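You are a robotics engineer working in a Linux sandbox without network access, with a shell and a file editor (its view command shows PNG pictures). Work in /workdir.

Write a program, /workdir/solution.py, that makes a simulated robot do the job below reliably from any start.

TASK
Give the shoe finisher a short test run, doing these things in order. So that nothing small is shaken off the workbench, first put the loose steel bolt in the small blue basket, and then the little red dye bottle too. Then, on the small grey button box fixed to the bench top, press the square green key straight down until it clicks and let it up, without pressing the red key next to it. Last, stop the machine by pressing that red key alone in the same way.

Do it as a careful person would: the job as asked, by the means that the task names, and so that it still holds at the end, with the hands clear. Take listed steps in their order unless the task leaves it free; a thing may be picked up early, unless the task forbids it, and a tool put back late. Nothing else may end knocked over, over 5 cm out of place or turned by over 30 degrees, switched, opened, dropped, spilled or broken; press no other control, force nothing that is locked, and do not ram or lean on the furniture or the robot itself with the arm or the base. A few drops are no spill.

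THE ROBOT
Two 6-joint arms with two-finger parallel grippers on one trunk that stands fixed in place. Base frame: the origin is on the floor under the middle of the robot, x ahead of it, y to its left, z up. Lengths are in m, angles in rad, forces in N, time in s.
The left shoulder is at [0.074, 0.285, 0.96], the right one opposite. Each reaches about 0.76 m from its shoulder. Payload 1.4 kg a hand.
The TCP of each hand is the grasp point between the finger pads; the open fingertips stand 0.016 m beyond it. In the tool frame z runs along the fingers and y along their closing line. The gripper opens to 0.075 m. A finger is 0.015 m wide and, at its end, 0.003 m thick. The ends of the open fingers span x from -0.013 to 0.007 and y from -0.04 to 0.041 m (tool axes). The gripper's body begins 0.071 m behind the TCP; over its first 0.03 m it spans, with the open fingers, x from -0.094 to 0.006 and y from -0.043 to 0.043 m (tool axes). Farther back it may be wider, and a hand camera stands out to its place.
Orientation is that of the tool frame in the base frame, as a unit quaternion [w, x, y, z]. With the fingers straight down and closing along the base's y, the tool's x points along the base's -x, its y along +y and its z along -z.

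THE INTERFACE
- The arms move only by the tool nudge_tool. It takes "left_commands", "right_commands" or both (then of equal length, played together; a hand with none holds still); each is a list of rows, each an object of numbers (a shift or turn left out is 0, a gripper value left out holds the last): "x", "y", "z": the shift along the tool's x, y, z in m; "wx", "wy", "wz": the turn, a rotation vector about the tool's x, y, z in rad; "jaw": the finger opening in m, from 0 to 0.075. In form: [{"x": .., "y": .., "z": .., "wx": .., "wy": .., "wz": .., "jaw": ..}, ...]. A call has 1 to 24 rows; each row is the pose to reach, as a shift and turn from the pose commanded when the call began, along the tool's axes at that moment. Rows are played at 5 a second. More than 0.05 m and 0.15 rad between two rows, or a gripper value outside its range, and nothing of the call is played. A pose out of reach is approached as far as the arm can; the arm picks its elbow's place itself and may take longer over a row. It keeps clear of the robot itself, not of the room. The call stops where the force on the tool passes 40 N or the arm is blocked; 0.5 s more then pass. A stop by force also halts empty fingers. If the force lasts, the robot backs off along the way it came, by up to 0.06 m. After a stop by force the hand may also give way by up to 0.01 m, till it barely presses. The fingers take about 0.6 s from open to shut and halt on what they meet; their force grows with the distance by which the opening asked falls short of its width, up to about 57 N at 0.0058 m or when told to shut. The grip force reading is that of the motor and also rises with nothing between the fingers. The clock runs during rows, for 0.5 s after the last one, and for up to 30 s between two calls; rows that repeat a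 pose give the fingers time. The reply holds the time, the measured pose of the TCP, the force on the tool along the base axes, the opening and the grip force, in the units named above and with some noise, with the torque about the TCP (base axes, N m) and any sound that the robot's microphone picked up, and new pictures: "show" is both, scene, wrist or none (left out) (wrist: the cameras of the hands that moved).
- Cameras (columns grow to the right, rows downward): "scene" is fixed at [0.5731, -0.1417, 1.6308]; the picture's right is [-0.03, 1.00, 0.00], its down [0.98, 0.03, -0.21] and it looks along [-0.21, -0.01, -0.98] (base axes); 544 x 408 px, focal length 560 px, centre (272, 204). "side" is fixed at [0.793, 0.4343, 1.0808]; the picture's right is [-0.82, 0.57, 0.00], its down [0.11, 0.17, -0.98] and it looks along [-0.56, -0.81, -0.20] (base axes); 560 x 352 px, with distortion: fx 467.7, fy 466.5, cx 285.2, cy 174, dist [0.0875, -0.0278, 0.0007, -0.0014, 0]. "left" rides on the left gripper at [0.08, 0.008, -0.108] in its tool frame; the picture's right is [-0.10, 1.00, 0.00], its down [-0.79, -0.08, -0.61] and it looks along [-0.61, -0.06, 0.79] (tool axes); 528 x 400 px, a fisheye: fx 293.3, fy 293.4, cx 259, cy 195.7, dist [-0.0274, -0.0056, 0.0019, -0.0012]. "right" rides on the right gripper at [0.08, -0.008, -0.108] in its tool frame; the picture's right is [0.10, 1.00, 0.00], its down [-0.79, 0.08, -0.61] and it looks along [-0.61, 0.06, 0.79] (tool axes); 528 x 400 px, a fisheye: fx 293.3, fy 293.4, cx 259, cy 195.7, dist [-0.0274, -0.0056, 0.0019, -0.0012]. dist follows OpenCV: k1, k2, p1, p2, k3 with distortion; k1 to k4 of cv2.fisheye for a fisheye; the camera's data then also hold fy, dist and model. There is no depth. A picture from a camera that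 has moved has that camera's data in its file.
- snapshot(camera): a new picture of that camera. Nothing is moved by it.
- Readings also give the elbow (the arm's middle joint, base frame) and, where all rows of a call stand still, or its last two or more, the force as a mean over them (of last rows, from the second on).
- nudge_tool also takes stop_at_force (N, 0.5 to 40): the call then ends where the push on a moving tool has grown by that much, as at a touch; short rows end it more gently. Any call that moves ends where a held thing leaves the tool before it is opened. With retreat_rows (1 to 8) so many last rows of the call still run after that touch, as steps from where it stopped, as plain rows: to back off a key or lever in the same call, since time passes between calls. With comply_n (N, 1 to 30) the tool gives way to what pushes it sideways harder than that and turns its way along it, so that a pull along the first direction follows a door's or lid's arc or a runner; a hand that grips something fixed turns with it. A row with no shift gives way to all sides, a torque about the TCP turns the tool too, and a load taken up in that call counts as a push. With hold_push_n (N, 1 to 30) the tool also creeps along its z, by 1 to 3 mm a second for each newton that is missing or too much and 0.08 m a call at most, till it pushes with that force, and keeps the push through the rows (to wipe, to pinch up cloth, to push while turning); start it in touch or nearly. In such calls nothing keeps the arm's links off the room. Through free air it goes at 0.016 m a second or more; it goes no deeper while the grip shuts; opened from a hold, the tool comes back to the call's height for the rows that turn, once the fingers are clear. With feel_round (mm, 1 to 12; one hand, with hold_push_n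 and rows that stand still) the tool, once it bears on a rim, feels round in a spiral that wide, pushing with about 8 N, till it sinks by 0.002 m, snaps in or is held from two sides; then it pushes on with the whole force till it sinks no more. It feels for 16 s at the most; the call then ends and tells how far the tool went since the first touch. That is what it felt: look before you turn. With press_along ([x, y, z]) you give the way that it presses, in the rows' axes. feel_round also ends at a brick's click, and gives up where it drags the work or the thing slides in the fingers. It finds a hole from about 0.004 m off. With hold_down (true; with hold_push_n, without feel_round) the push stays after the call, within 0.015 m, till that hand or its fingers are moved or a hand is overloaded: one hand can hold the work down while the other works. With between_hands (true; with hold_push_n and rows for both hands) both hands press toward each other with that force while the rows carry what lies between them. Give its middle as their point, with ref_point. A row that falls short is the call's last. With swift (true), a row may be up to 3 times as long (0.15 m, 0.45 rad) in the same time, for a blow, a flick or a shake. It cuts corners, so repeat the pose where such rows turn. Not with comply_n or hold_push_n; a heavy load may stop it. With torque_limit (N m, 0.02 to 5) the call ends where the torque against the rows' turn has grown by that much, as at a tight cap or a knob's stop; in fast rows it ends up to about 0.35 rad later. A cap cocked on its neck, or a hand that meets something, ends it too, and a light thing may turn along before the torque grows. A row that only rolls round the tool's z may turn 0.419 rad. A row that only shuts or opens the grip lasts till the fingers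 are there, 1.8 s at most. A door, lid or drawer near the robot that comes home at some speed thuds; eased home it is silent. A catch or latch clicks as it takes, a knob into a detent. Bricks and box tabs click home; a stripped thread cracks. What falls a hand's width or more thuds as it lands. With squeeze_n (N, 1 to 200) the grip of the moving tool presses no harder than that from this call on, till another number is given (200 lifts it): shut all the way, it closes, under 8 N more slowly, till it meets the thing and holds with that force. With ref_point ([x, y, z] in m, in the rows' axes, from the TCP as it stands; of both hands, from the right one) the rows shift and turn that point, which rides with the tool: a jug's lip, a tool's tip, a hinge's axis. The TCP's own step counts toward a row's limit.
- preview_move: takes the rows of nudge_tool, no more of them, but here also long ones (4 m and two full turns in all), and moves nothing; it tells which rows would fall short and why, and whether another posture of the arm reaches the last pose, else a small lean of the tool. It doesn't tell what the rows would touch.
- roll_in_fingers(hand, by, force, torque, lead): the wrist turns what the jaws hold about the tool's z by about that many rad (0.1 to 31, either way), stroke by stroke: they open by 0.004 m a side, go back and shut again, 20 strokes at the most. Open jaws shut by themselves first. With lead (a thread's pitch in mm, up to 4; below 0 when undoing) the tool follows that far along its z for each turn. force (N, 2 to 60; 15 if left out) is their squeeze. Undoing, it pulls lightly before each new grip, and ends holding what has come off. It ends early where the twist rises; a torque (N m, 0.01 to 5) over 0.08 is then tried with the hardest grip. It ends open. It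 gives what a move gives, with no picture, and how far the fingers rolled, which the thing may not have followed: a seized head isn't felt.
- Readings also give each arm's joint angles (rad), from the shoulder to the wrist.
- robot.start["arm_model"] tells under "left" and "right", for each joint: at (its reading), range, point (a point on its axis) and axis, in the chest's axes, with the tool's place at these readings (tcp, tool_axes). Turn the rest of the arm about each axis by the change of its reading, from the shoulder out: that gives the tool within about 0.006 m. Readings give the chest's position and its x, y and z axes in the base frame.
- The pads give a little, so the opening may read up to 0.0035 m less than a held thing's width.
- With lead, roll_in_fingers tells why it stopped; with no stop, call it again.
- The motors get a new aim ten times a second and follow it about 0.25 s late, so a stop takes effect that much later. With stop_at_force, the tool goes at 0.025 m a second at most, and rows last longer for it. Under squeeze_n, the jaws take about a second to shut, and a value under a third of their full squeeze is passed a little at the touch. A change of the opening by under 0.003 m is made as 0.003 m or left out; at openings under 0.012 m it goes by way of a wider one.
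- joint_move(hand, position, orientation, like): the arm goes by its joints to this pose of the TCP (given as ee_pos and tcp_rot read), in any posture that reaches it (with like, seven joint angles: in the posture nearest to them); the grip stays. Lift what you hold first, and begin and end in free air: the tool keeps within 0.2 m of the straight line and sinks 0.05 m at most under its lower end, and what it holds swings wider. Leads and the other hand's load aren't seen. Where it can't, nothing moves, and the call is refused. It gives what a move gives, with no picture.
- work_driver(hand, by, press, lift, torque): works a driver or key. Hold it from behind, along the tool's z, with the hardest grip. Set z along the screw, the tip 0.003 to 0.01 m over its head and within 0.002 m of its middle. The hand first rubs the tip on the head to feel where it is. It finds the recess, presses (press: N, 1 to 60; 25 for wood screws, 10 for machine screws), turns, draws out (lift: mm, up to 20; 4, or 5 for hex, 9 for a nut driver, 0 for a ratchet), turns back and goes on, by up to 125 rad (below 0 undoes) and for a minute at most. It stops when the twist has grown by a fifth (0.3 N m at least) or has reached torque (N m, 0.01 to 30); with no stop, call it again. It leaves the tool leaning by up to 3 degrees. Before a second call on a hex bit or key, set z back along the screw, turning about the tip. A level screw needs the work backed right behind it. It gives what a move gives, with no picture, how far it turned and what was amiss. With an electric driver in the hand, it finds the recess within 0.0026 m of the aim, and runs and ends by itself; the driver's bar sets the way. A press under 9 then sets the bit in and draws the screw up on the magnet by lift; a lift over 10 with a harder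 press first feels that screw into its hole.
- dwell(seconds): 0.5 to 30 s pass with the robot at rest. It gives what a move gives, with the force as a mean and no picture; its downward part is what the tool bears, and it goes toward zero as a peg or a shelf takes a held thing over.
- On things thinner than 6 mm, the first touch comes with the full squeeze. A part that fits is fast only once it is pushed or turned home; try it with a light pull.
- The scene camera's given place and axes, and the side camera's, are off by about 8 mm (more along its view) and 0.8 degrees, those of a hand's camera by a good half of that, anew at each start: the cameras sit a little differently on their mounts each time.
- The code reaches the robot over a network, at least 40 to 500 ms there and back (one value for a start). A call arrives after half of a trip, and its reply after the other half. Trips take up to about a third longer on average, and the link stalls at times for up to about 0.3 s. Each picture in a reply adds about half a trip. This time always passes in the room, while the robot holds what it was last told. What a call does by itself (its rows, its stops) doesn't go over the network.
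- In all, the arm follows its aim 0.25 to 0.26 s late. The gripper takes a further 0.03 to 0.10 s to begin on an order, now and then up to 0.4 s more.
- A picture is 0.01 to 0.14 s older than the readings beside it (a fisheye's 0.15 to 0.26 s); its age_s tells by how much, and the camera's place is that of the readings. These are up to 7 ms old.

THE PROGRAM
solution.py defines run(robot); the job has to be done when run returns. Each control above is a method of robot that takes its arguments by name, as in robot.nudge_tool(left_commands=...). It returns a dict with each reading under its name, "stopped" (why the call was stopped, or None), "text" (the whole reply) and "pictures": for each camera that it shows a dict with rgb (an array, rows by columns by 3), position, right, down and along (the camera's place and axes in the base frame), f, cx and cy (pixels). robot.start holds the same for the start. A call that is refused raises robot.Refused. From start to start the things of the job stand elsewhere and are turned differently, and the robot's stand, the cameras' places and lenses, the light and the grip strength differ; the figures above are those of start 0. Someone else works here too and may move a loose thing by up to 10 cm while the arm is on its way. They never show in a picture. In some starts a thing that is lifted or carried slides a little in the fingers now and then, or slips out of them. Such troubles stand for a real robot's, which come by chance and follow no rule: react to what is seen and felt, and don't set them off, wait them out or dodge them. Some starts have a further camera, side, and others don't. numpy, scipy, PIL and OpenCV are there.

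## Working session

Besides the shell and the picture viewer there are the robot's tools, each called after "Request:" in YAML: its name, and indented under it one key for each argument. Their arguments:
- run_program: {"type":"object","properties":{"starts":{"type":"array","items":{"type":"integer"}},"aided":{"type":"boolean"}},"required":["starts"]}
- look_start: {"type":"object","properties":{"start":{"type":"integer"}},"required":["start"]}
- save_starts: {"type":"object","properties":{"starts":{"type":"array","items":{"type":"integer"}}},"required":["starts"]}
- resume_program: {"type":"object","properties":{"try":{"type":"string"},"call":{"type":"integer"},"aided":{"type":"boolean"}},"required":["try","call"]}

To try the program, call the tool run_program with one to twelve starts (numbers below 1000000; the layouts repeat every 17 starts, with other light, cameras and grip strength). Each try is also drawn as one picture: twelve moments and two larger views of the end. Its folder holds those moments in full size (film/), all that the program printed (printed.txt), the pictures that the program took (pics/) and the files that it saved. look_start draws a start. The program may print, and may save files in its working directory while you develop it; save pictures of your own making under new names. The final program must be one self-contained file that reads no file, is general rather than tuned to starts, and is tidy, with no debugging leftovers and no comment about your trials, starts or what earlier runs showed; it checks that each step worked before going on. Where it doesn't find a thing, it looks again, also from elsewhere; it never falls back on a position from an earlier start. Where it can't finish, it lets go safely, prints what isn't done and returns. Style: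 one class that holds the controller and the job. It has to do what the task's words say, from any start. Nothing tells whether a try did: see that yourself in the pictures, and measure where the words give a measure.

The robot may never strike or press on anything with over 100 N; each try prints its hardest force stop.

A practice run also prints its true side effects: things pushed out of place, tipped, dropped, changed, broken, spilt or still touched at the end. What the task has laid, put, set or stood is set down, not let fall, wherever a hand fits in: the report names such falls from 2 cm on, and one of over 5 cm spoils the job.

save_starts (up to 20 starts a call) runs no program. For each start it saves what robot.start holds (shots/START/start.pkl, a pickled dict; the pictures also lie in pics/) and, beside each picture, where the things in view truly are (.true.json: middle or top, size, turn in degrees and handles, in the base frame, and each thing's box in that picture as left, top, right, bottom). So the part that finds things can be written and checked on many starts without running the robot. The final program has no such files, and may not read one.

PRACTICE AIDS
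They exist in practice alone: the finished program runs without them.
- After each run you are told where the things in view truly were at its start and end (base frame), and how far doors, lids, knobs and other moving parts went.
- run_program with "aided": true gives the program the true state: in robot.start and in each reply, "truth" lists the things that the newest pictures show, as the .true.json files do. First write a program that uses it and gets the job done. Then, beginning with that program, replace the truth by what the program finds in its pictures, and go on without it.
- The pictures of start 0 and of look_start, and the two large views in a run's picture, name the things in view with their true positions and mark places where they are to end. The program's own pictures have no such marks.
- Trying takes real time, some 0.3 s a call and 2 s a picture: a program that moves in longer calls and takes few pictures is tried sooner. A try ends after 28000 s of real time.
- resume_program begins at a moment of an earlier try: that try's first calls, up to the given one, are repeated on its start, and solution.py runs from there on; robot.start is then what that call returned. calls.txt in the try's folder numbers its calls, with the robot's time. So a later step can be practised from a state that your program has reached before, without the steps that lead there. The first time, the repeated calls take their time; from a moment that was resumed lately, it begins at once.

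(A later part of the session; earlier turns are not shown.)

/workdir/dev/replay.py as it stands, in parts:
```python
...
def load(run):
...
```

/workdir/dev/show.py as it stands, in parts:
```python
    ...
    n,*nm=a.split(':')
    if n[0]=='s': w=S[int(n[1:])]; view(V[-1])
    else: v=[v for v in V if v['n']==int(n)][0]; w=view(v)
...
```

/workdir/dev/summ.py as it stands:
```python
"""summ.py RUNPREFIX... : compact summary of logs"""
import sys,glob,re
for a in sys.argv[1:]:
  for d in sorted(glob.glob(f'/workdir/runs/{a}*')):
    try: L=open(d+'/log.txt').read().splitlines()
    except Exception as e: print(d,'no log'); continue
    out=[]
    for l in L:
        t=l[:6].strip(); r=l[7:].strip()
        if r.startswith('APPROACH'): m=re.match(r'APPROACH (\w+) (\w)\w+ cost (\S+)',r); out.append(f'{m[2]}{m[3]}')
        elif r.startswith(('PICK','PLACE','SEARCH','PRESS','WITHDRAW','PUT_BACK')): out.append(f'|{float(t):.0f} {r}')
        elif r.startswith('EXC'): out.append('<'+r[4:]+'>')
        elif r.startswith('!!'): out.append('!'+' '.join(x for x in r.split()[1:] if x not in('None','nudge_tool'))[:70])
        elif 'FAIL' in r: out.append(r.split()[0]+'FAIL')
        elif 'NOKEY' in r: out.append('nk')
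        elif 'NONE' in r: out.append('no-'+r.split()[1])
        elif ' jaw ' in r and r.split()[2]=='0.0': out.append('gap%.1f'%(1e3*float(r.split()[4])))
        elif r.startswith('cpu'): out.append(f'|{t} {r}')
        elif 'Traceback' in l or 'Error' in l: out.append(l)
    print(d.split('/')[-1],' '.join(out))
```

Request:
run_program:
  starts: [14,46,48,22,29,31,56,51]
  aided: true

```text
start 14: the program ran to its end; ended at 130 s after 57 calls; force stops 0; side effects: none; picture: runs/011_start14/film.png
truly, at the start (base frame, m): bolt middle [0.392, 0.237, 0.746], turned -15.0 degrees; small basket middle [0.506, 0.011, 0.777], turned -34.0 degrees; small dye bottle middle [0.57, 0.314, 0.776], turned 90.0 degrees; green bench button middle [0.659, 0.007, 0.793], slid to -0.0 (shut 0.0, open 0.005); red bench button middle [0.659, -0.047, 0.793], slid to -0.0 (shut 0.0, open 0.005); bottle cap middle [0.57, 0.314, 0.808], turned 90.0 degrees
truly, at the end (base frame, m): bolt middle [0.181, -0.001, 0.052], turned -57.0 degrees; small basket middle [0.506, 0.011, 0.777], turned -34.0 degrees; small dye bottle middle [0.57, 0.314, 0.776], turned 90.0 degrees; green bench button middle [0.659, 0.007, 0.793], slid to -0.0 (shut 0.0, open 0.005); red bench button middle [0.659, -0.047, 0.793], slid to -0.0 (shut 0.0, open 0.005); bottle cap middle [0.57, 0.314, 0.808], turned 90.0 degrees
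truly, parts that move: green bench button slides from 0 (shut) to 5 (open) mm: -0 at the start, -0 to -0 on the way, -0 at the end; red bench button slides from 0 (shut) to 5 (open) mm: -0 at the start, -0 to -0 on the way, -0 at the end; red isolator switch turns from 0 (shut) to 90 (open) degrees: 90 at the start, 90 to 90 on the way, 90 at the end; top narrow drawer slides from 0 (shut) to 270 (open) mm: 0 at the start, 0 to 0 on the way, 0 at the end
Trying again: the bolt is not where it was.
Trying again: the bolt is not where it was.
Trying again: the bolt is not where it was.
Stopped: no hand can get at the bolt. Not done: put the bolt in the basket, put the dye bottle in the basket, press the green key, press the red key.

start 46: the program ran to its end; ended at 146 s after 90 calls; force stops 0; side effects: none; picture: runs/011_start46/film.png
truly, at the start (base frame, m): bolt middle [0.418, 0.219, 0.746], turned -8.0 degrees; small basket middle [0.408, 0.044, 0.777], turned -19.0 degrees; small dye bottle middle [0.47, 0.185, 0.776], turned 90.0 degrees; green bench button middle [0.559, -0.043, 0.793], slid to -0.0 (shut 0.0, open 0.005); red bench button middle [0.559, -0.097, 0.793], slid to -0.0 (shut 0.0, open 0.005); bottle cap middle [0.47, 0.185, 0.808], turned 90.0 degrees; red isolator switch middle [0.595, -0.199, 0.84], turned to 90.0 degrees (shut 0.0, open 90.0); polish tin lid middle [0.595, 0.39, 0.756], turned -90.0 degrees; sanding block middle [0.64, 0.17, 0.755], turned 95.0 degrees; polish tin middle [0.595, 0.39, 0.749], turned -90.0 degrees; top narrow drawer middle [0.401, -0.095, 0.601], slid to 0.0 (shut 0.0, open 0.27)
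truly, at the end (base frame, m): bolt middle [0.399, 0.02, 0.75], turned -37.0 degrees; small basket middle [0.413, 0.043, 0.777], turned -28.0 degrees; small dye bottle middle [0.43, 0.073, 0.78], turned 90.0 degrees; green bench button middle [0.559, -0.043, 0.793], slid to -0.0 (shut 0.0, open 0.005); red bench button middle [0.559, -0.097, 0.793], slid to -0.0 (shut 0.0, open 0.005)
truly, parts that move: green bench button slides from 0 (shut) to 5 (open) mm: -0 at the start, -0 to 5 on the way, -0 at the end; red bench button slides from 0 (shut) to 5 (open) mm: -0 at the start, -0 to 5 on the way, -0 at the end; red isolator switch turns from 0 (shut) to 90 (open) degrees: 90 at the start, 90 to 90 on the way, 90 at the end; top narrow drawer slides from 0 (shut) to 270 (open) mm: 0 at the start, 0 to 0 on the way, 0 at the end; sole heel turns from 0 (shut) to 50 (open) degrees: 0 at the start, 0 to 0 on the way, 0 at the end; sole waist turns from 0 (shut) to 50 (open) degrees: -0 at the start, -0 to -0 on the way, -0 at the end; sole ball turns from 0 (shut) to 50 (open) degrees: 0 at the start, 0 to 0 on the way, 0 at the end; sole toe turns from 0 (shut) to 50 (open) degrees: -0 at the start, -0 to -0 on the way, -0 at the end

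start 48: the program ran to its end; ended at 183 s after 91 calls; force stops 0; side effects: none; picture: runs/011_start48/film.png
truly, at the start (base frame, m): bolt middle [0.392, 0.237, 0.746], turned -15.0 degrees; small basket middle [0.506, 0.011, 0.777], turned -34.0 degrees; small dye bottle middle [0.57, 0.314, 0.776], turned 90.0 degrees; green bench button middle [0.659, 0.007, 0.793], slid to -0.0 (shut 0.0, open 0.005); red bench button middle [0.659, -0.047, 0.793], slid to -0.0 (shut 0.0, open 0.005); bottle cap middle [0.57, 0.314, 0.808], turned 90.0 degrees
truly, at the end (base frame, m): bolt middle [0.494, -0.013, 0.75], turned -23.0 degrees; small basket middle [0.501, 0.017, 0.777], turned -29.0 degrees; small dye bottle middle [0.514, 0.032, 0.78], turned 4.0 degrees; green bench button middle [0.659, 0.007, 0.793], slid to -0.0 (shut 0.0, open 0.005); red bench button middle [0.659, -0.047, 0.793], slid to -0.0 (shut 0.0, open 0.005)
truly, parts that move: green bench button slides from 0 (shut) to 5 (open) mm: -0 at the start, -0 to 5 on the way, -0 at the end; red bench button slides from 0 (shut) to 5 (open) mm: -0 at the start, -0 to 5 on the way, -0 at the end; top narrow drawer slides from 0 (shut) to 270 (open) mm: 0 at the start, 0 to 0 on the way, 0 at the end; red isolator switch turns from 0 (shut) to 90 (open) degrees: 90 at the start, 90 to 90 on the way, 90 at the end; second narrow drawer slides from 0 (shut) to 270 (open) mm: 0 at the start, 0 to 0 on the way, 0 at the end; sole heel turns from 0 (shut) to 50 (open) degrees: 0 at the start, 0 to 0 on the way, 0 at the end; sole waist turns from 0 (shut) to 50 (open) degrees: -0 at the start, -0 to -0 on the way, -0 at the end; sole ball turns from 0 (shut) to 50 (open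) degrees: 0 at the start, 0 to 0 on the way, 0 at the end

start 22: the program ran to its end; ended at 182 s after 88 calls; force stops 0; side effects: none; picture: runs/011_start22/film.png
truly, at the start (base frame, m): bolt middle [0.519, -0.095, 0.746], turned -40.0 degrees; small basket middle [0.438, -0.212, 0.777], turned -114.0 degrees; small dye bottle middle [0.52, 0.001, 0.776], turned 90.0 degrees; green bench button middle [0.609, -0.093, 0.793], slid to -0.0 (shut 0.0, open 0.005); red bench button middle [0.609, -0.147, 0.793], slid to -0.0 (shut 0.0, open 0.005); bottle cap middle [0.52, 0.001, 0.808], turned 90.0 degrees; red isolator switch middle [0.645, -0.249, 0.84], turned to 90.0 degrees (shut 0.0, open 90.0); top narrow drawer middle [0.451, -0.145, 0.601], slid to 0.0 (shut 0.0, open 0.27); shoe finisher plug middle [0.745, -0.255, 0.85], turned -180.0 degrees
truly, at the end (base frame, m): bolt middle [0.469, -0.149, 0.746], turned -28.0 degrees; small basket middle [0.438, -0.212, 0.777], turned -114.0 degrees; small dye bottle middle [0.52, 0.001, 0.776], turned 90.0 degrees; green bench button middle [0.609, -0.093, 0.793], slid to -0.0 (shut 0.0, open 0.005); red bench button middle [0.609, -0.147, 0.793], slid to -0.0 (shut 0.0, open 0.005); red isolator switch middle [0.645, -0.249, 0.84], turned to 90.0 degrees (shut 0.0, open 90.0); horsehair shoe brush middle [0.638, 0.528, 0.76], turned -180.0 degrees
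truly, parts that move: green bench button slides from 0 (shut) to 5 (open) mm: -0 at the start, -0 to -0 on the way, -0 at the end; red bench button slides from 0 (shut) to 5 (open) mm: -0 at the start, -0 to -0 on the way, -0 at the end; red isolator switch turns from 0 (shut) to 90 (open) degrees: 90 at the start, 90 to 90 on the way, 90 at the end; top narrow drawer slides from 0 (shut) to 270 (open) mm: 0 at the start, 0 to 0 on the way, 0 at the end; sole heel turns from 0 (shut) to 50 (open) degrees: 0 at the start, 0 to 0 on the way, 0 at the end; sole waist turns from 0 (shut) to 50 (open) degrees: -0 at the start, -0 to -0 on the way, -0 at the end; second narrow drawer slides from 0 (shut) to 270 (open) mm: 0 at the start, 0 to 0 on the way, 0 at the end; sole ball turns from 0 (shut) to 50 (open) degrees: 0 at the start, 0 to 0 on the way, 0 at the end
Trying again: the bolt is not where it was.
Trying again: the bolt is not where it was.
Trying again: the bolt is not where it was.
Trying again: the bolt is not where it was.
Trying again: the bolt is not where it was.
Stopped: the bolt is nowhere to be seen. Not done: put the bolt in the basket, put the dye bottle in the basket, press the green key, press the red key.

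start 29: the program ran to its end; ended at 159 s after 87 calls; force stops 0; side effects: none; picture: runs/011_start29/film.png
truly, at the start (base frame, m): bolt middle [0.418, 0.219, 0.746], turned -8.0 degrees; small basket middle [0.408, 0.044, 0.777], turned -19.0 degrees; small dye bottle middle [0.47, 0.185, 0.776], turned 90.0 degrees; green bench button middle [0.559, -0.043, 0.793], slid to -0.0 (shut 0.0, open 0.005); red bench button middle [0.559, -0.097, 0.793], slid to -0.0 (shut 0.0, open 0.005); bottle cap middle [0.47, 0.185, 0.808], turned 90.0 degrees; red isolator switch middle [0.595, -0.199, 0.84], turned to 90.0 degrees (shut 0.0, open 90.0); polish tin lid middle [0.595, 0.39, 0.756], turned -90.0 degrees; sanding block middle [0.64, 0.17, 0.755], turned 95.0 degrees; polish tin middle [0.595, 0.39, 0.749], turned -90.0 degrees; top narrow drawer middle [0.401, -0.095, 0.601], slid to 0.0 (shut 0.0, open 0.27)
truly, at the end (base frame, m): bolt middle [0.4, 0.022, 0.75], turned -33.0 degrees; small basket middle [0.413, 0.044, 0.777], turned -24.0 degrees; small dye bottle middle [0.415, 0.075, 0.78], turned -174.0 degrees; green bench button middle [0.559, -0.043, 0.793], slid to -0.0 (shut 0.0, open 0.005); red bench button middle [0.559, -0.097, 0.793], slid to -0.0 (shut 0.0, open 0.005); bottle cap middle [0.415, 0.075, 0.812], turned -174.0 degrees; polish tin lid middle [0.595, 0.39, 0.756], turned -90.0 degrees; polish tin middle [0.595, 0.39, 0.749], turned -90.0 degrees; red isolator switch middle [0.595, -0.199, 0.84], turned to 90.0 degrees (shut 0.0, open 90.0)
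truly, parts that move: green bench button slides from 0 (shut) to 5 (open) mm: -0 at the start, -0 to 5 on the way, -0 at the end; red bench button slides from 0 (shut) to 5 (open) mm: -0 at the start, -0 to 5 on the way, -0 at the end; red isolator switch turns from 0 (shut) to 90 (open) degrees: 90 at the start, 90 to 90 on the way, 90 at the end; top narrow drawer slides from 0 (shut) to 270 (open) mm: 0 at the start, 0 to 0 on the way, 0 at the end; sole waist turns from 0 (shut) to 50 (open) degrees: -0 at the start, -0 to -0 on the way, -0 at the end; sole ball turns from 0 (shut) to 50 (open) degrees: 0 at the start, 0 to 0 on the way, 0 at the end; sole heel turns from 0 (shut) to 50 (open) degrees: 0 at the start, 0 to 0 on the way, 0 at the end; sole toe turns from 0 (shut) to 50 (open) degrees: -0 at the start, -0 to -0 on the way, -0 at the end

start 31: the program ran to its end; ended at 179 s after 88 calls; force stops 0; side effects: none; picture: runs/011_start31/film.png
truly, at the start (base frame, m): bolt middle [0.392, 0.237, 0.746], turned -15.0 degrees; small basket middle [0.506, 0.011, 0.777], turned -34.0 degrees; small dye bottle middle [0.57, 0.314, 0.776], turned 90.0 degrees; green bench button middle [0.659, 0.007, 0.793], slid to -0.0 (shut 0.0, open 0.005); red bench button middle [0.659, -0.047, 0.793], slid to -0.0 (shut 0.0, open 0.005); bottle cap middle [0.57, 0.314, 0.808], turned 90.0 degrees
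truly, at the end (base frame, m): bolt middle [0.526, 0.026, 0.75], turned -47.0 degrees; small basket middle [0.501, 0.013, 0.777], turned -37.0 degrees; small dye bottle middle [0.489, -0.007, 0.78], turned 55.0 degrees; green bench button middle [0.659, 0.007, 0.793], slid to -0.0 (shut 0.0, open 0.005); red bench button middle [0.659, -0.047, 0.793], slid to -0.0 (shut 0.0, open 0.005)
truly, parts that move: green bench button slides from 0 (shut) to 5 (open) mm: -0 at the start, -0 to 4.4 on the way, -0 at the end; red bench button slides from 0 (shut) to 5 (open) mm: -0 at the start, -0 to 4.6 on the way, -0 at the end; red isolator switch turns from 0 (shut) to 90 (open) degrees: 90 at the start, 90 to 90 on the way, 90 at the end; top narrow drawer slides from 0 (shut) to 270 (open) mm: 0 at the start, 0 to 0 on the way, 0 at the end; second narrow drawer slides from 0 (shut) to 270 (open) mm: 0 at the start, 0 to 0 on the way, 0 at the end; sole heel turns from 0 (shut) to 50 (open) degrees: 0 at the start, 0 to 0 on the way, 0 at the end; sole waist turns from 0 (shut) to 50 (open) degrees: -0 at the start, -0 to -0 on the way, -0 at the end; sole ball turns from 0 (shut) to 50 (open) degrees: 0 at the start, 0 to 0 on the way, 0 at the end

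start 56: the program ran to its end; ended at 166 s after 104 calls; force stops 0; side effects: none; picture: runs/011_start56/film.png
truly, at the start (base frame, m): bolt middle [0.519, -0.095, 0.746], turned -40.0 degrees; small basket middle [0.438, -0.212, 0.777], turned -114.0 degrees; small dye bottle middle [0.52, 0.001, 0.776], turned 90.0 degrees; green bench button middle [0.609, -0.093, 0.793], slid to -0.0 (shut 0.0, open 0.005); red bench button middle [0.609, -0.147, 0.793], slid to -0.0 (shut 0.0, open 0.005); bottle cap middle [0.52, 0.001, 0.808], turned 90.0 degrees; red isolator switch middle [0.645, -0.249, 0.84], turned to 90.0 degrees (shut 0.0, open 90.0); top narrow drawer middle [0.451, -0.145, 0.601], slid to 0.0 (shut 0.0, open 0.27)
truly, at the end (base frame, m): bolt middle [0.462, -0.22, 0.75], turned 54.0 degrees; small basket middle [0.437, -0.216, 0.777], turned -116.0 degrees; small dye bottle middle [0.411, -0.211, 0.78], turned 128.0 degrees; green bench button middle [0.609, -0.093, 0.793], slid to -0.0 (shut 0.0, open 0.005); red bench button middle [0.609, -0.147, 0.793], slid to -0.0 (shut 0.0, open 0.005); bottle cap middle [0.411, -0.211, 0.812], turned 128.0 degrees
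truly, parts that move: green bench button slides from 0 (shut) to 5 (open) mm: -0 at the start, -0 to 5 on the way, -0 at the end; red bench button slides from 0 (shut) to 5 (open) mm: -0 at the start, -0 to 5 on the way, -0 at the end; red isolator switch turns from 0 (shut) to 90 (open) degrees: 90 at the start, 90 to 90 on the way, 90 at the end; top narrow drawer slides from 0 (shut) to 270 (open) mm: 0 at the start, 0 to 0 on the way, 0 at the end; sole heel turns from 0 (shut) to 50 (open) degrees: 0 at the start, 0 to 0 on the way, 0 at the end; sole waist turns from 0 (shut) to 50 (open) degrees: -0 at the start, -0 to -0 on the way, -0 at the end; second narrow drawer slides from 0 (shut) to 270 (open) mm: 0 at the start, 0 to 0 on the way, 0 at the end; sole ball turns from 0 (shut) to 50 (open) degrees: 0 at the start, 0 to 0 on the way, 0 at the end
Trying again: the bolt is not where it was.

start 51: the program ran to its end; ended at 321 s after 169 calls; force stops 2, the hardest at 42 N; side effects: none; picture: runs/011_start51/film.png
truly, at the start (base frame, m): bolt middle [0.468, -0.122, 0.746], turned 93.0 degrees; small basket middle [0.415, -0.241, 0.777], turned -107.0 degrees; small dye bottle middle [0.52, -0.064, 0.776], turned 90.0 degrees; green bench button middle [0.609, -0.093, 0.793], slid to -0.0 (shut 0.0, open 0.005); red bench button middle [0.609, -0.147, 0.793], slid to -0.0 (shut 0.0, open 0.005); bottle cap middle [0.52, -0.064, 0.808], turned 90.0 degrees; red isolator switch middle [0.645, -0.249, 0.84], turned to 90.0 degrees (shut 0.0, open 90.0); top narrow drawer middle [0.451, -0.145, 0.601], slid to 0.0 (shut 0.0, open 0.27)
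truly, at the end (base frame, m): bolt middle [0.397, -0.254, 0.75], turned -133.0 degrees; small basket middle [0.415, -0.242, 0.777], turned -105.0 degrees; small dye bottle middle [0.438, -0.242, 0.78], turned 121.0 degrees; green bench button middle [0.609, -0.093, 0.793], slid to -0.0 (shut 0.0, open 0.005); red bench button middle [0.609, -0.147, 0.793], slid to -0.0 (shut 0.0, open 0.005); bottle cap middle [0.438, -0.242, 0.812], turned 121.0 degrees
truly, parts that move: green bench button slides from 0 (shut) to 5 (open) mm: -0 at the start, -0 to 3.1 on the way, -0 at the end; red bench button slides from 0 (shut) to 5 (open) mm: -0 at the start, -0 to 5 on the way, -0 at the end; red isolator switch turns from 0 (shut) to 90 (open) degrees: 90 at the start, 90 to 90 on the way, 90 at the end; top narrow drawer slides from 0 (shut) to 270 (open) mm: 0 at the start, 0 to 0 on the way, 0 at the end; sole heel turns from 0 (shut) to 50 (open) degrees: 0 at the start, 0 to 0 on the way, 0 at the end; second narrow drawer slides from 0 (shut) to 270 (open) mm: 0 at the start, 0 to 0 on the way, 0 at the end; sole waist turns from 0 (shut) to 50 (open) degrees: -0 at the start, -0 to -0 on the way, -0 at the end; small spray bottle trigger turns from 0 (shut) to 20 (open) degrees: -0 at the start, -0 to -0 on the way, -0 at the end
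Trying again: the bolt is not where it was.
Trying again: stopped in row 2 (right hand): the force on the tool passed its limit at 42 N (the readings are from after the stop); the commanded pose is now the measured one.
Trying again: the bolt has left the fingers.
Trying again: stopped in row 2 (right hand): the force on the tool passed its limit at 40 N (the readings are from after the stop); the commanded pose is now the measured one.
```

```bash
cd /workdir && python dev/summ.py 011; cut -c1-130 runs/011_start14/log.txt | head -50
```

```text
011_start14 |17 PICK bolt l0.0 no-bolt <pick the bolt is not where it was> |34 SEARCH bolt no-bolt no-bolt no-bolt no-bolt no-bolt no-bolt |69 PICK bolt r0.0 no-bolt <pick the bolt is not where it was> |73 SEARCH bolt no-bolt no-bolt no-bolt no-bolt no-bolt no-bolt |109 PICK bolt l0.1 no-bolt <pick the bolt is not where it was> |116 SEARCH bolt no-bolt |125 PICK bolt <pick no hand can get at the bolt> |125 WITHDRAW |129.8 cpu 11
011_start22 |18 PICK bolt r0.8 no-bolt <pick the bolt is not where it was> |30 SEARCH bolt |33 PICK bolt r0.4 no-bolt <pick the bolt is not where it was> |46 SEARCH bolt |49 PICK bolt r3.3 no-bolt <pick the bolt is not where it was> |61 SEARCH bolt no-bolt no-bolt no-bolt no-bolt no-bolt |90 PICK bolt l6.0 no-bolt <pick the bolt is not where it was> |94 SEARCH bolt no-bolt |103 PICK bolt r13.5 no-bolt <pick the bolt is not where it was> |110 SEARCH bolt no-bolt no-bolt no-bolt no-bolt no-bolt no-bolt no-bolt no-bolt no-bolt no-bolt no-bolt no-bolt no-bolt no-bolt |178 WITHDRAW |181.8 cpu 17
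011_start29 |17 PICK bolt l0.1 gap6.8 |42 PLACE left l1.3 |66 PICK bottle l0.0 gap25.2 |84 PLACE left l1.3 |112 PRESS_KEY green r0.5 !67 click |134 PRESS_KEY red r0.3 !81 click |155 WITHDRAW |158.9 cpu 12
011_start31 |19 PICK bolt l0.0 gap6.7 |45 PLACE left l2.0 |72 PICK bottle l0.2 gap25.2 |95 PLACE left l0.1 |123 PRESS_KEY green l1.6 !69 click |147 PRESS_KEY red r1.3 #81FAIL !82 click |174 WITHDRAW |178.5 cpu 12
011_start46 |16 PICK bolt l0.1 gap6.7 |42 PLACE left l1.3 |65 PICK bottle l0.0 gap25.3 |83 PLACE left l1.0 |104 PRESS_KEY green r0.5 !72 click |124 PRESS_KEY red r0.3 !84 click |142 WITHDRAW |145.8 cpu 13
011_start48 |18 PICK bolt l0.0 gap6.7 |44 PLACE left l2.0 |71 PICK bottle l0.3 gap25.3 |93 PLACE left l0.2 |123 PRESS_KEY green l1.6 #69FAIL #71FAIL nk !72 click |151 PRESS_KEY red r1.3 !85 click |179 WITHDRAW |183.0 cpu 12
011_start51 |20 PICK bolt r0.3 no-bolt <pick the bolt is not where it was> |34 SEARCH bolt |37 PICK bolt r3.4 !27 stopped in row 2 (right hand): the force on the tool passed its lim <pick stopped in row 2 (right hand): the force on the tool passed its limit at 42 N (the readings are from after the stop); the commanded pose is now the measured one> |61 PICK bolt r9.1 gap9.9 <pick the bolt has left the fingers> |100 SEARCH bolt |106 PICK bolt r5.4 !63 stopped in row 2 (right hand): the force on the tool passed its lim <pick stopped in row 2 (right hand): the force on the tool passed its limit at 40 N (the readings are from after the stop); the commanded pose is now the measured one> |130 PICK bolt r7.6 #69FAIL #73FAIL #75FAIL #80FAIL gap12.6 |160 PLACE right r2.0 |200 PICK bottle r0.2 gap23.4 |224 PLACE right r0.5 |258 PRESS_KEY green r0.5 !148 click !149 click |289 PRESS_KEY red r0.5 !164 click |316 WITHDRAW |320.4 cpu 19
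011_start56 |17 PICK bolt r0.8 no-bolt <pick the bolt is not where it was> |28 SEARCH bolt |32 PICK bolt r1.6 gap6.5 |51 PLACE right r1.0 |79 PICK bottle r0.4 gap25.2 |100 PLACE right r0.2 |122 PRESS_KEY green r0.6 !86 click |145 PRESS_KEY red r0.5 !98 click |163 WITHDRAW |166.3 cpu 15
   0.0 SURVEY
   2.3   #1 move l [249.8 420.2 243.7] err [0.6 0.4 2. ] 0.4d  gap 75.0
   5.5   #2 move r [ 249.8 -419.8  243.7] err [-0.9 -0.6 -2.3] 0.7d  gap 75.0
   9.6   #4 move l [421.1  57.  210. ] err [ 0.5  2.6 -3.6] 0.7d  gap 75.0
   9.6 mount [-1.4 -1.9  2.1] bench 0.755
   9.6   #5 look l cc 0.85  d [18.6  1.5  5.4] tip 193.3
  13.9   #6 move l [249.8 420.2 244.8] err [ 0.5 -0.6 -3. ] 0.5d  gap 75.0
  17.4   #7 move r [421.3 -54.9 210. ] err [-0.7  0.3  1.5] 0.4d  gap 75.0
  17.4 mount [ 4.5 -2.5 -2.4] bench 0.755
  17.4   #8 look r cc 0.82  d [14.3 -5.5  9.8] tip 203.1
  17.4   find basket 3 0.86 [521.4   4.4] 57  
  17.4   find bolt 3 0.94 [408.4 226.2] 78  
  17.4   find bottle 3 0.82 [581.3 304.4] 2 up 
  17.4 PICK bolt
  17.4 APPROACH bolt left cost 0.0 [77.8 -0.6  0. ] [0. 0. 0.]
  22.6   #9 move r [ 249.8 -419.8  244.8] err [-0.2 -0.4 -0.4] 0.3d  gap 75.0
  26.0   #10 move l [408.3 225.9 165. ] err [1.3 0.2 0.7] 0.6d  gap 29.7
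  26.0   #11 look l cc 0.69  d [-8.2 -8.4  1.7] tip 150.5
  26.0   find bolt 1 0.92 [408.6 227.3] 77  off 1.2
  29.5   #12 move l [408.4 226.4  39.9] err [-1.1 -0.9  0.1] 0.6d  gap 29.7
  29.5   #13 look l cc 0.64  d [ 0.7 -4.   2.9] tip 26.7
  29.5   find bolt 1 NONE
  29.5 EXC pick the bolt is not where it was
  32.3   #14 move l [408.1 221.5  91. ] err [0.3 0.  0. ] 0.3d  gap 29.7
  34.2   #15 move l [408.4 221.4 165. ] err [-0.5 -0.8  1.2] 0.5d  gap 29.7
  34.2 SEARCH bolt
  37.6   #16 move l [249.8 420.2 244.8] err [0.8 0.2 2. ] 0.5d  gap 29.7
  37.6   find basket 1 0.83 [520.9   5.2] 57  off 1.0
  37.6   find bolt 1 NONE
  41.6   #18 move l [430.4  63.1 210. ] err [1.4 1.7 0. ] 0.2d  gap 75.0
  41.6   #19 look l cc 0.84  d [ 7.3 11.3 -4.9] tip 186.1
  41.6   find bolt 2 NONE
  46.0   #20 move l [430.4  63.1 210. ] err [-3.5  0.6 -2.4] 1.0d  gap 75.0
  46.0   #21 look l cc 0.66  d [-3.9  1.7 -2.1] tip 183.0
  46.0   find bolt 2 NONE
  53.8   #23 move l [430.4  63.1 210. ] err [-0.5 -0.2 -0.1] 0.6d  gap 75.0
  53.8   #24 look l cc 0.75  d [ 3.9 -2.7  1.3] tip 191.5
  53.8   find bolt 2 NONE
  59.1   #25 move l [249.8 420.2 244.8] err [ 0.2 -0.1 -3.6] 0.8d  gap 75.0
  62.6   #26 move r [307.  -68.3 210. ] err [-0.5  0.7 -0.3] 0.2d  gap 75.0
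  62.6   #27 look r cc 0.86  d [ 1.2 -0.6 -2.6] tip 189.9
  62.6   find bolt 2 NONE
  65.5   #28 move r [437.2 -73.6 210. ] err [0.8 1.5 0.7] 0.2d  gap 75.0
  65.5   #29 look r cc 0.81  d [-2.4  2.6  3.3] tip 196.2
  65.5   find bolt 2 NONE
  68.8   #30 move r [ 292.7 -241.8  210. ] err [1.  0.8 1.5] 0.4d  gap 75.0
  68.8   #31 look r cc 0.84  d [ 6.3  3.3 -2.1] tip 192.9
  68.8   find bolt 2 0.64 [342.7 -90.8] 275  
  68.8 PICK bolt
  68.8 APPROACH bolt right cost 0.0 [95.2 -0.6  0. ] [0. 0. 0.]
```

View /workdir/runs/011_start14/film.png

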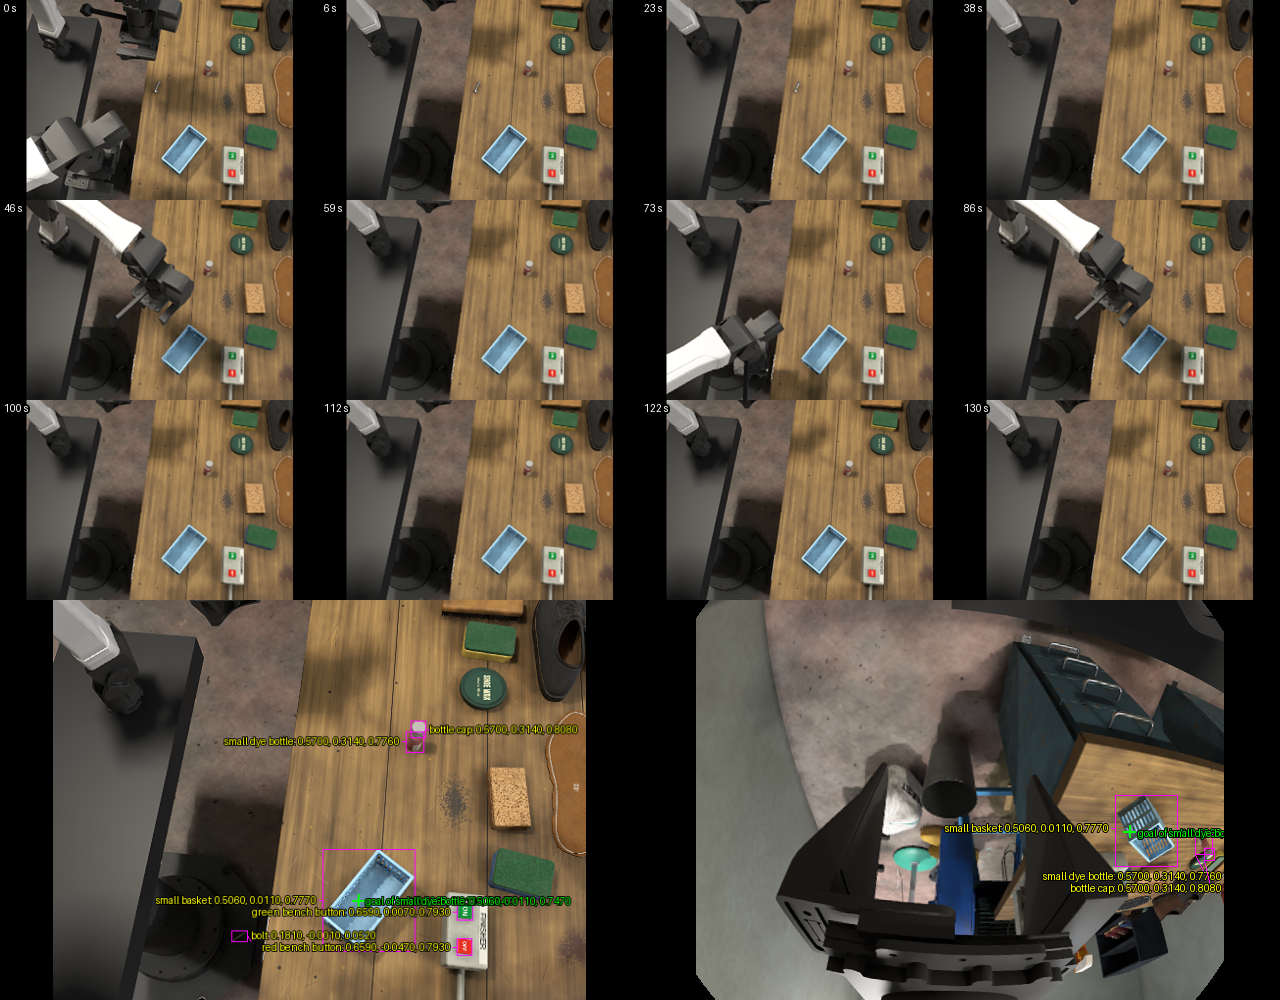

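```bash
cd /workdir && python - <<'EOF'
import pickle
for run in ['011_start14','011_start22','011_start51','011_start56','007_start6','007_start8','007_start9']:
    V=pickle.load(open(f'runs/{run}/views.pkl','rb')); last=None; o=run
    for v in V:
        t=v['truth'].get('bolt')
        if t and not v['held']:
            c=(t['centre'],t['yaw'])
            if c!=last: o+=f" #{v['n']} {c}"
            last=c
    print(o[:420])
EOF
python dev/show.py 011_start14 0.8 3 11 13 31; grep -n "^1[0-4] \|^ *1[0-4][ :]" runs/011_start14/calls.txt | cut -c1-200
```

```text
011_start14 #5 ([0.392, 0.237, 0.746], -15.0) #13 ([0.281, 0.069, 0.057], -64.0) #19 ([0.181, -0.001, 0.052], -57.0)
011_start22 #5 ([0.519, -0.095, 0.746], -40.0) #12 ([0.469, -0.149, 0.746], -28.0)
011_start51 #5 ([0.468, -0.122, 0.746], 93.0) #12 ([0.57, -0.172, 0.746], 168.0) #103 ([0.407, -0.247, 0.75], 87.0) #134 ([0.397, -0.254, 0.75], -133.0)
011_start56 #5 ([0.519, -0.095, 0.746], -40.0) #12 ([0.574, -0.031, 0.746], 125.0) #47 ([0.462, -0.221, 0.75], 54.0) #75 ([0.462, -0.22, 0.75], 54.0)
007_start6 #5 ([0.415, 0.071, 0.746], -16.0) #13 ([0.406, -0.017, 0.746], -152.0) #45 ([0.476, -0.092, 0.75], 54.0) #72 ([0.475, -0.092, 0.75], 54.0)
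007_start8 #5 ([0.402, 0.219, 0.746], 140.0) #13 ([0.43, 0.268, 0.746], 153.0) #43 ([0.529, 0.2, 0.75], -151.0)
007_start9 #5 ([0.479, 0.121, 0.746], 176.0) #40 ([0.498, 0.031, 0.75], 77.0)
10:10 26.0 s nudge_tool
11:11 26.2 s snapshot
12:12 29.5 s nudge_tool
13:13 29.7 s snapshot
14:14 32.3 s nudge_tool
```

View /workdir/view/m.png

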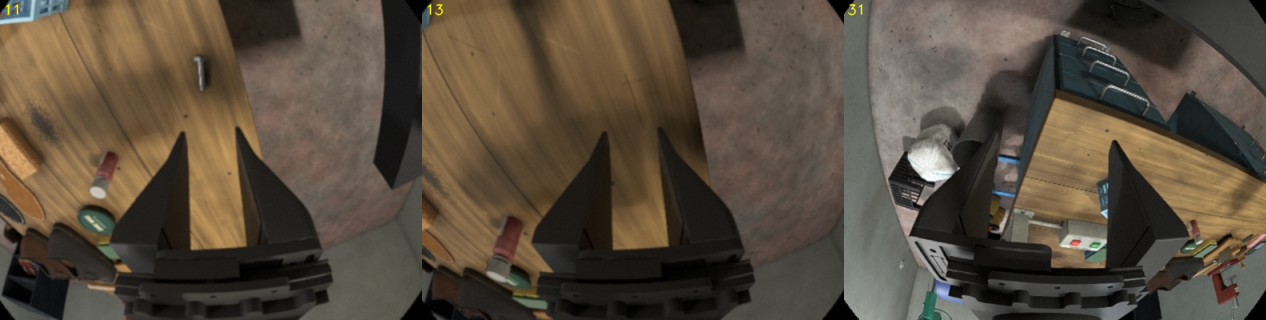

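```bash
cd /workdir && grep -E "find|APPROACH|look" runs/011_start22/log.txt | cut -c1-100 | head -42; python dev/show.py 011_start22 0.8 3 s1:bolt:F 10 12 17 19
```

```text
   9.9   #5 look l cc 0.84  d [-11.4  -5.3  11.7] tip 205.6
  17.7   #8 look r cc 0.81  d [ -8.1 -17.   16.3] tip 203.9
  17.7   find basket 3 0.94 [ 429.  -225.7] 156  
  17.7   find bolt 3 0.96 [ 511.2 -108.1] 49  
  17.7   find bottle 3 0.80 [510.7 -12.4] -0 up 
  17.7 APPROACH bolt right cost 0.8 [49.2 11.5 -5.7] [0. 0. 0.]
  21.5   #10 look r cc 0.77  d [-1.   0.9 -0.8] tip 148.5
  21.5   find bolt 1 0.88 [ 511.  -107.4] 51  off 0.7
  24.9   #12 look r cc 0.63  d [ 0.8 -4.1  0.7] tip 27.7
  24.9   find bolt 1 NONE
  33.3   find basket 1 0.95 [ 429.3 -225.4] 156  off 0.4
  33.3   find bolt 1 0.86 [ 460.1 -162. ] 49  
  33.3 APPROACH bolt right cost 0.4 [48.6 -0.6 -5.7] [0. 0. 0.]
  37.2   #18 look r cc 0.75  d [0.3 2.9 0.5] tip 147.4
  37.2   find bolt 1 0.47 [ 459.9 -161.4] 49  off 0.7
  40.5   #20 look r cc 0.72  d [-1.2 -0.4  0.7] tip 26.4
  40.5   find bolt 1 NONE
  48.7   find basket 1 0.95 [ 429.3 -225.5] 156  off 0.0
  48.7   find bolt 1 0.86 [ 460.1 -162.1] 49  
  48.7 APPROACH bolt right cost 3.3 [ 48.9  -4.6 -17.2] [0. 0. 0.]
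  52.7   #26 look r cc 0.78  d [ 2.  -0.6 -1.9] tip 141.7
  52.7   find bolt 1 0.67 [ 459.8 -161.3] 48  off 0.8
  56.1   #28 look r cc 0.74  d [-1.1 -0.3  1.4] tip 24.9
  56.1   find bolt 1 NONE
  64.0   find basket 1 0.94 [ 429.1 -225.5] 156  off 0.3
  64.0   find bolt 1 NONE
  67.0   #34 look r cc 0.84  d [-1.2  4.9  0.7] tip 192.3
  67.0   find bolt 2 NONE
  71.5   #36 look r cc 0.79  d [-0.6  0.7 -1.7] tip 187.5
  71.5   find bolt 2 NONE
  79.2   #39 look r cc 0.81  d [-1.   1.6  1.7] tip 192.7
  79.2   find bolt 2 NONE
  86.8   #42 look l cc 0.84  d [-0.2 -1.2  0.2] tip 193.7
  86.8   find bolt 2 NONE
  89.9   #44 look l cc 0.78  d [-0.6 -3.1  1.3] tip 194.4
  89.9   find bolt 2 0.62 [648.3 -29.9] 81  
  89.9 APPROACH bolt left cost 6.0 [-99.5  39.5  28.6] [0. 0. 0.]
  94.4   #46 look l cc 0.84  d [-2.3  2.1  2.3] tip 146.4
  94.4   find bolt 1 NONE
  99.6   find basket 1 0.95 [ 429.3 -225.5] 156  off 0.2
  99.6   find bolt 1 NONE
 102.6   #50 look r cc 0.83  d [ 1.4 -1.6  0.6] tip 190.1
s1 bolt 0.643394 [648.2 -30.  765.9] 80.69451649188844 FalseTraceback (most recent call last):
  File "/workdir/dev/show.py", line 10, in <module>
    else: v=[v for v in V if v['n']==int(n)][0]; w=view(v)
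            ~~~~~~~~~~~~~~~~~~~~~~~~~~~~~~~~^^^
IndexError: list index out of range
```

```bash
cd /workdir && sed -i 's/view(V\[-1\])/view(V[4])/' dev/show.py && python dev/show.py 011_start22 0.8 3 s1:bolt:F 18:bolt:F 20:bolt:F 28:bolt:F
```

```text
s1 bolt 0.8598036 [ 460.1 -162.1  765.9] 48.610362708380976 False
18 bolt 0.4683769 [ 459.8 -161.4  765.9] 49.285336016799654 False
```

View /workdir/view/m.png

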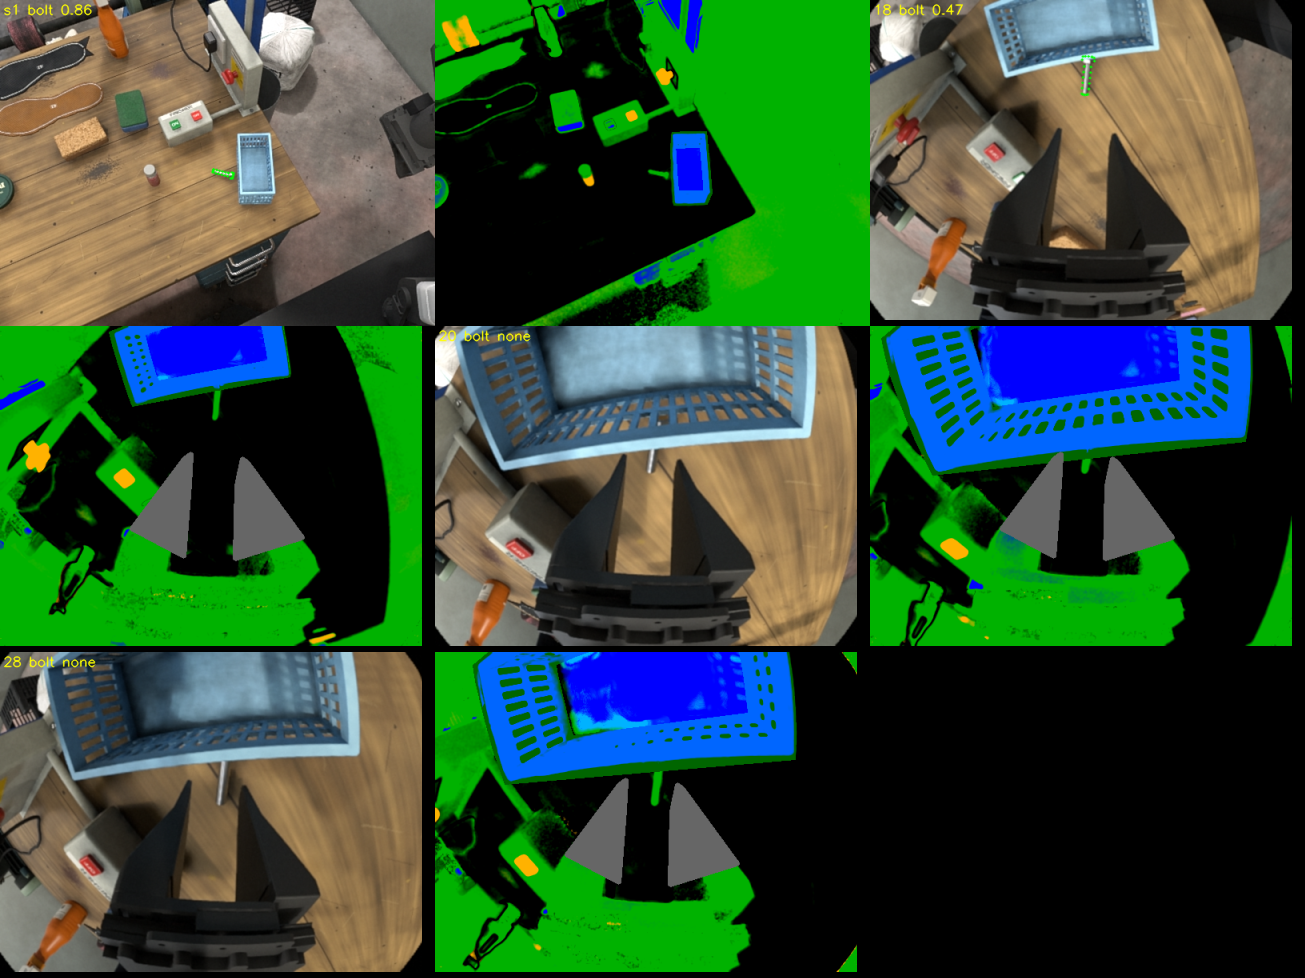

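```bash
cd /workdir && sed -n '/ 36.* find bolt/,/PLACE/p' runs/011_start51/log.txt | cut -c1-175 | head -75
```

```text
(no output)
```

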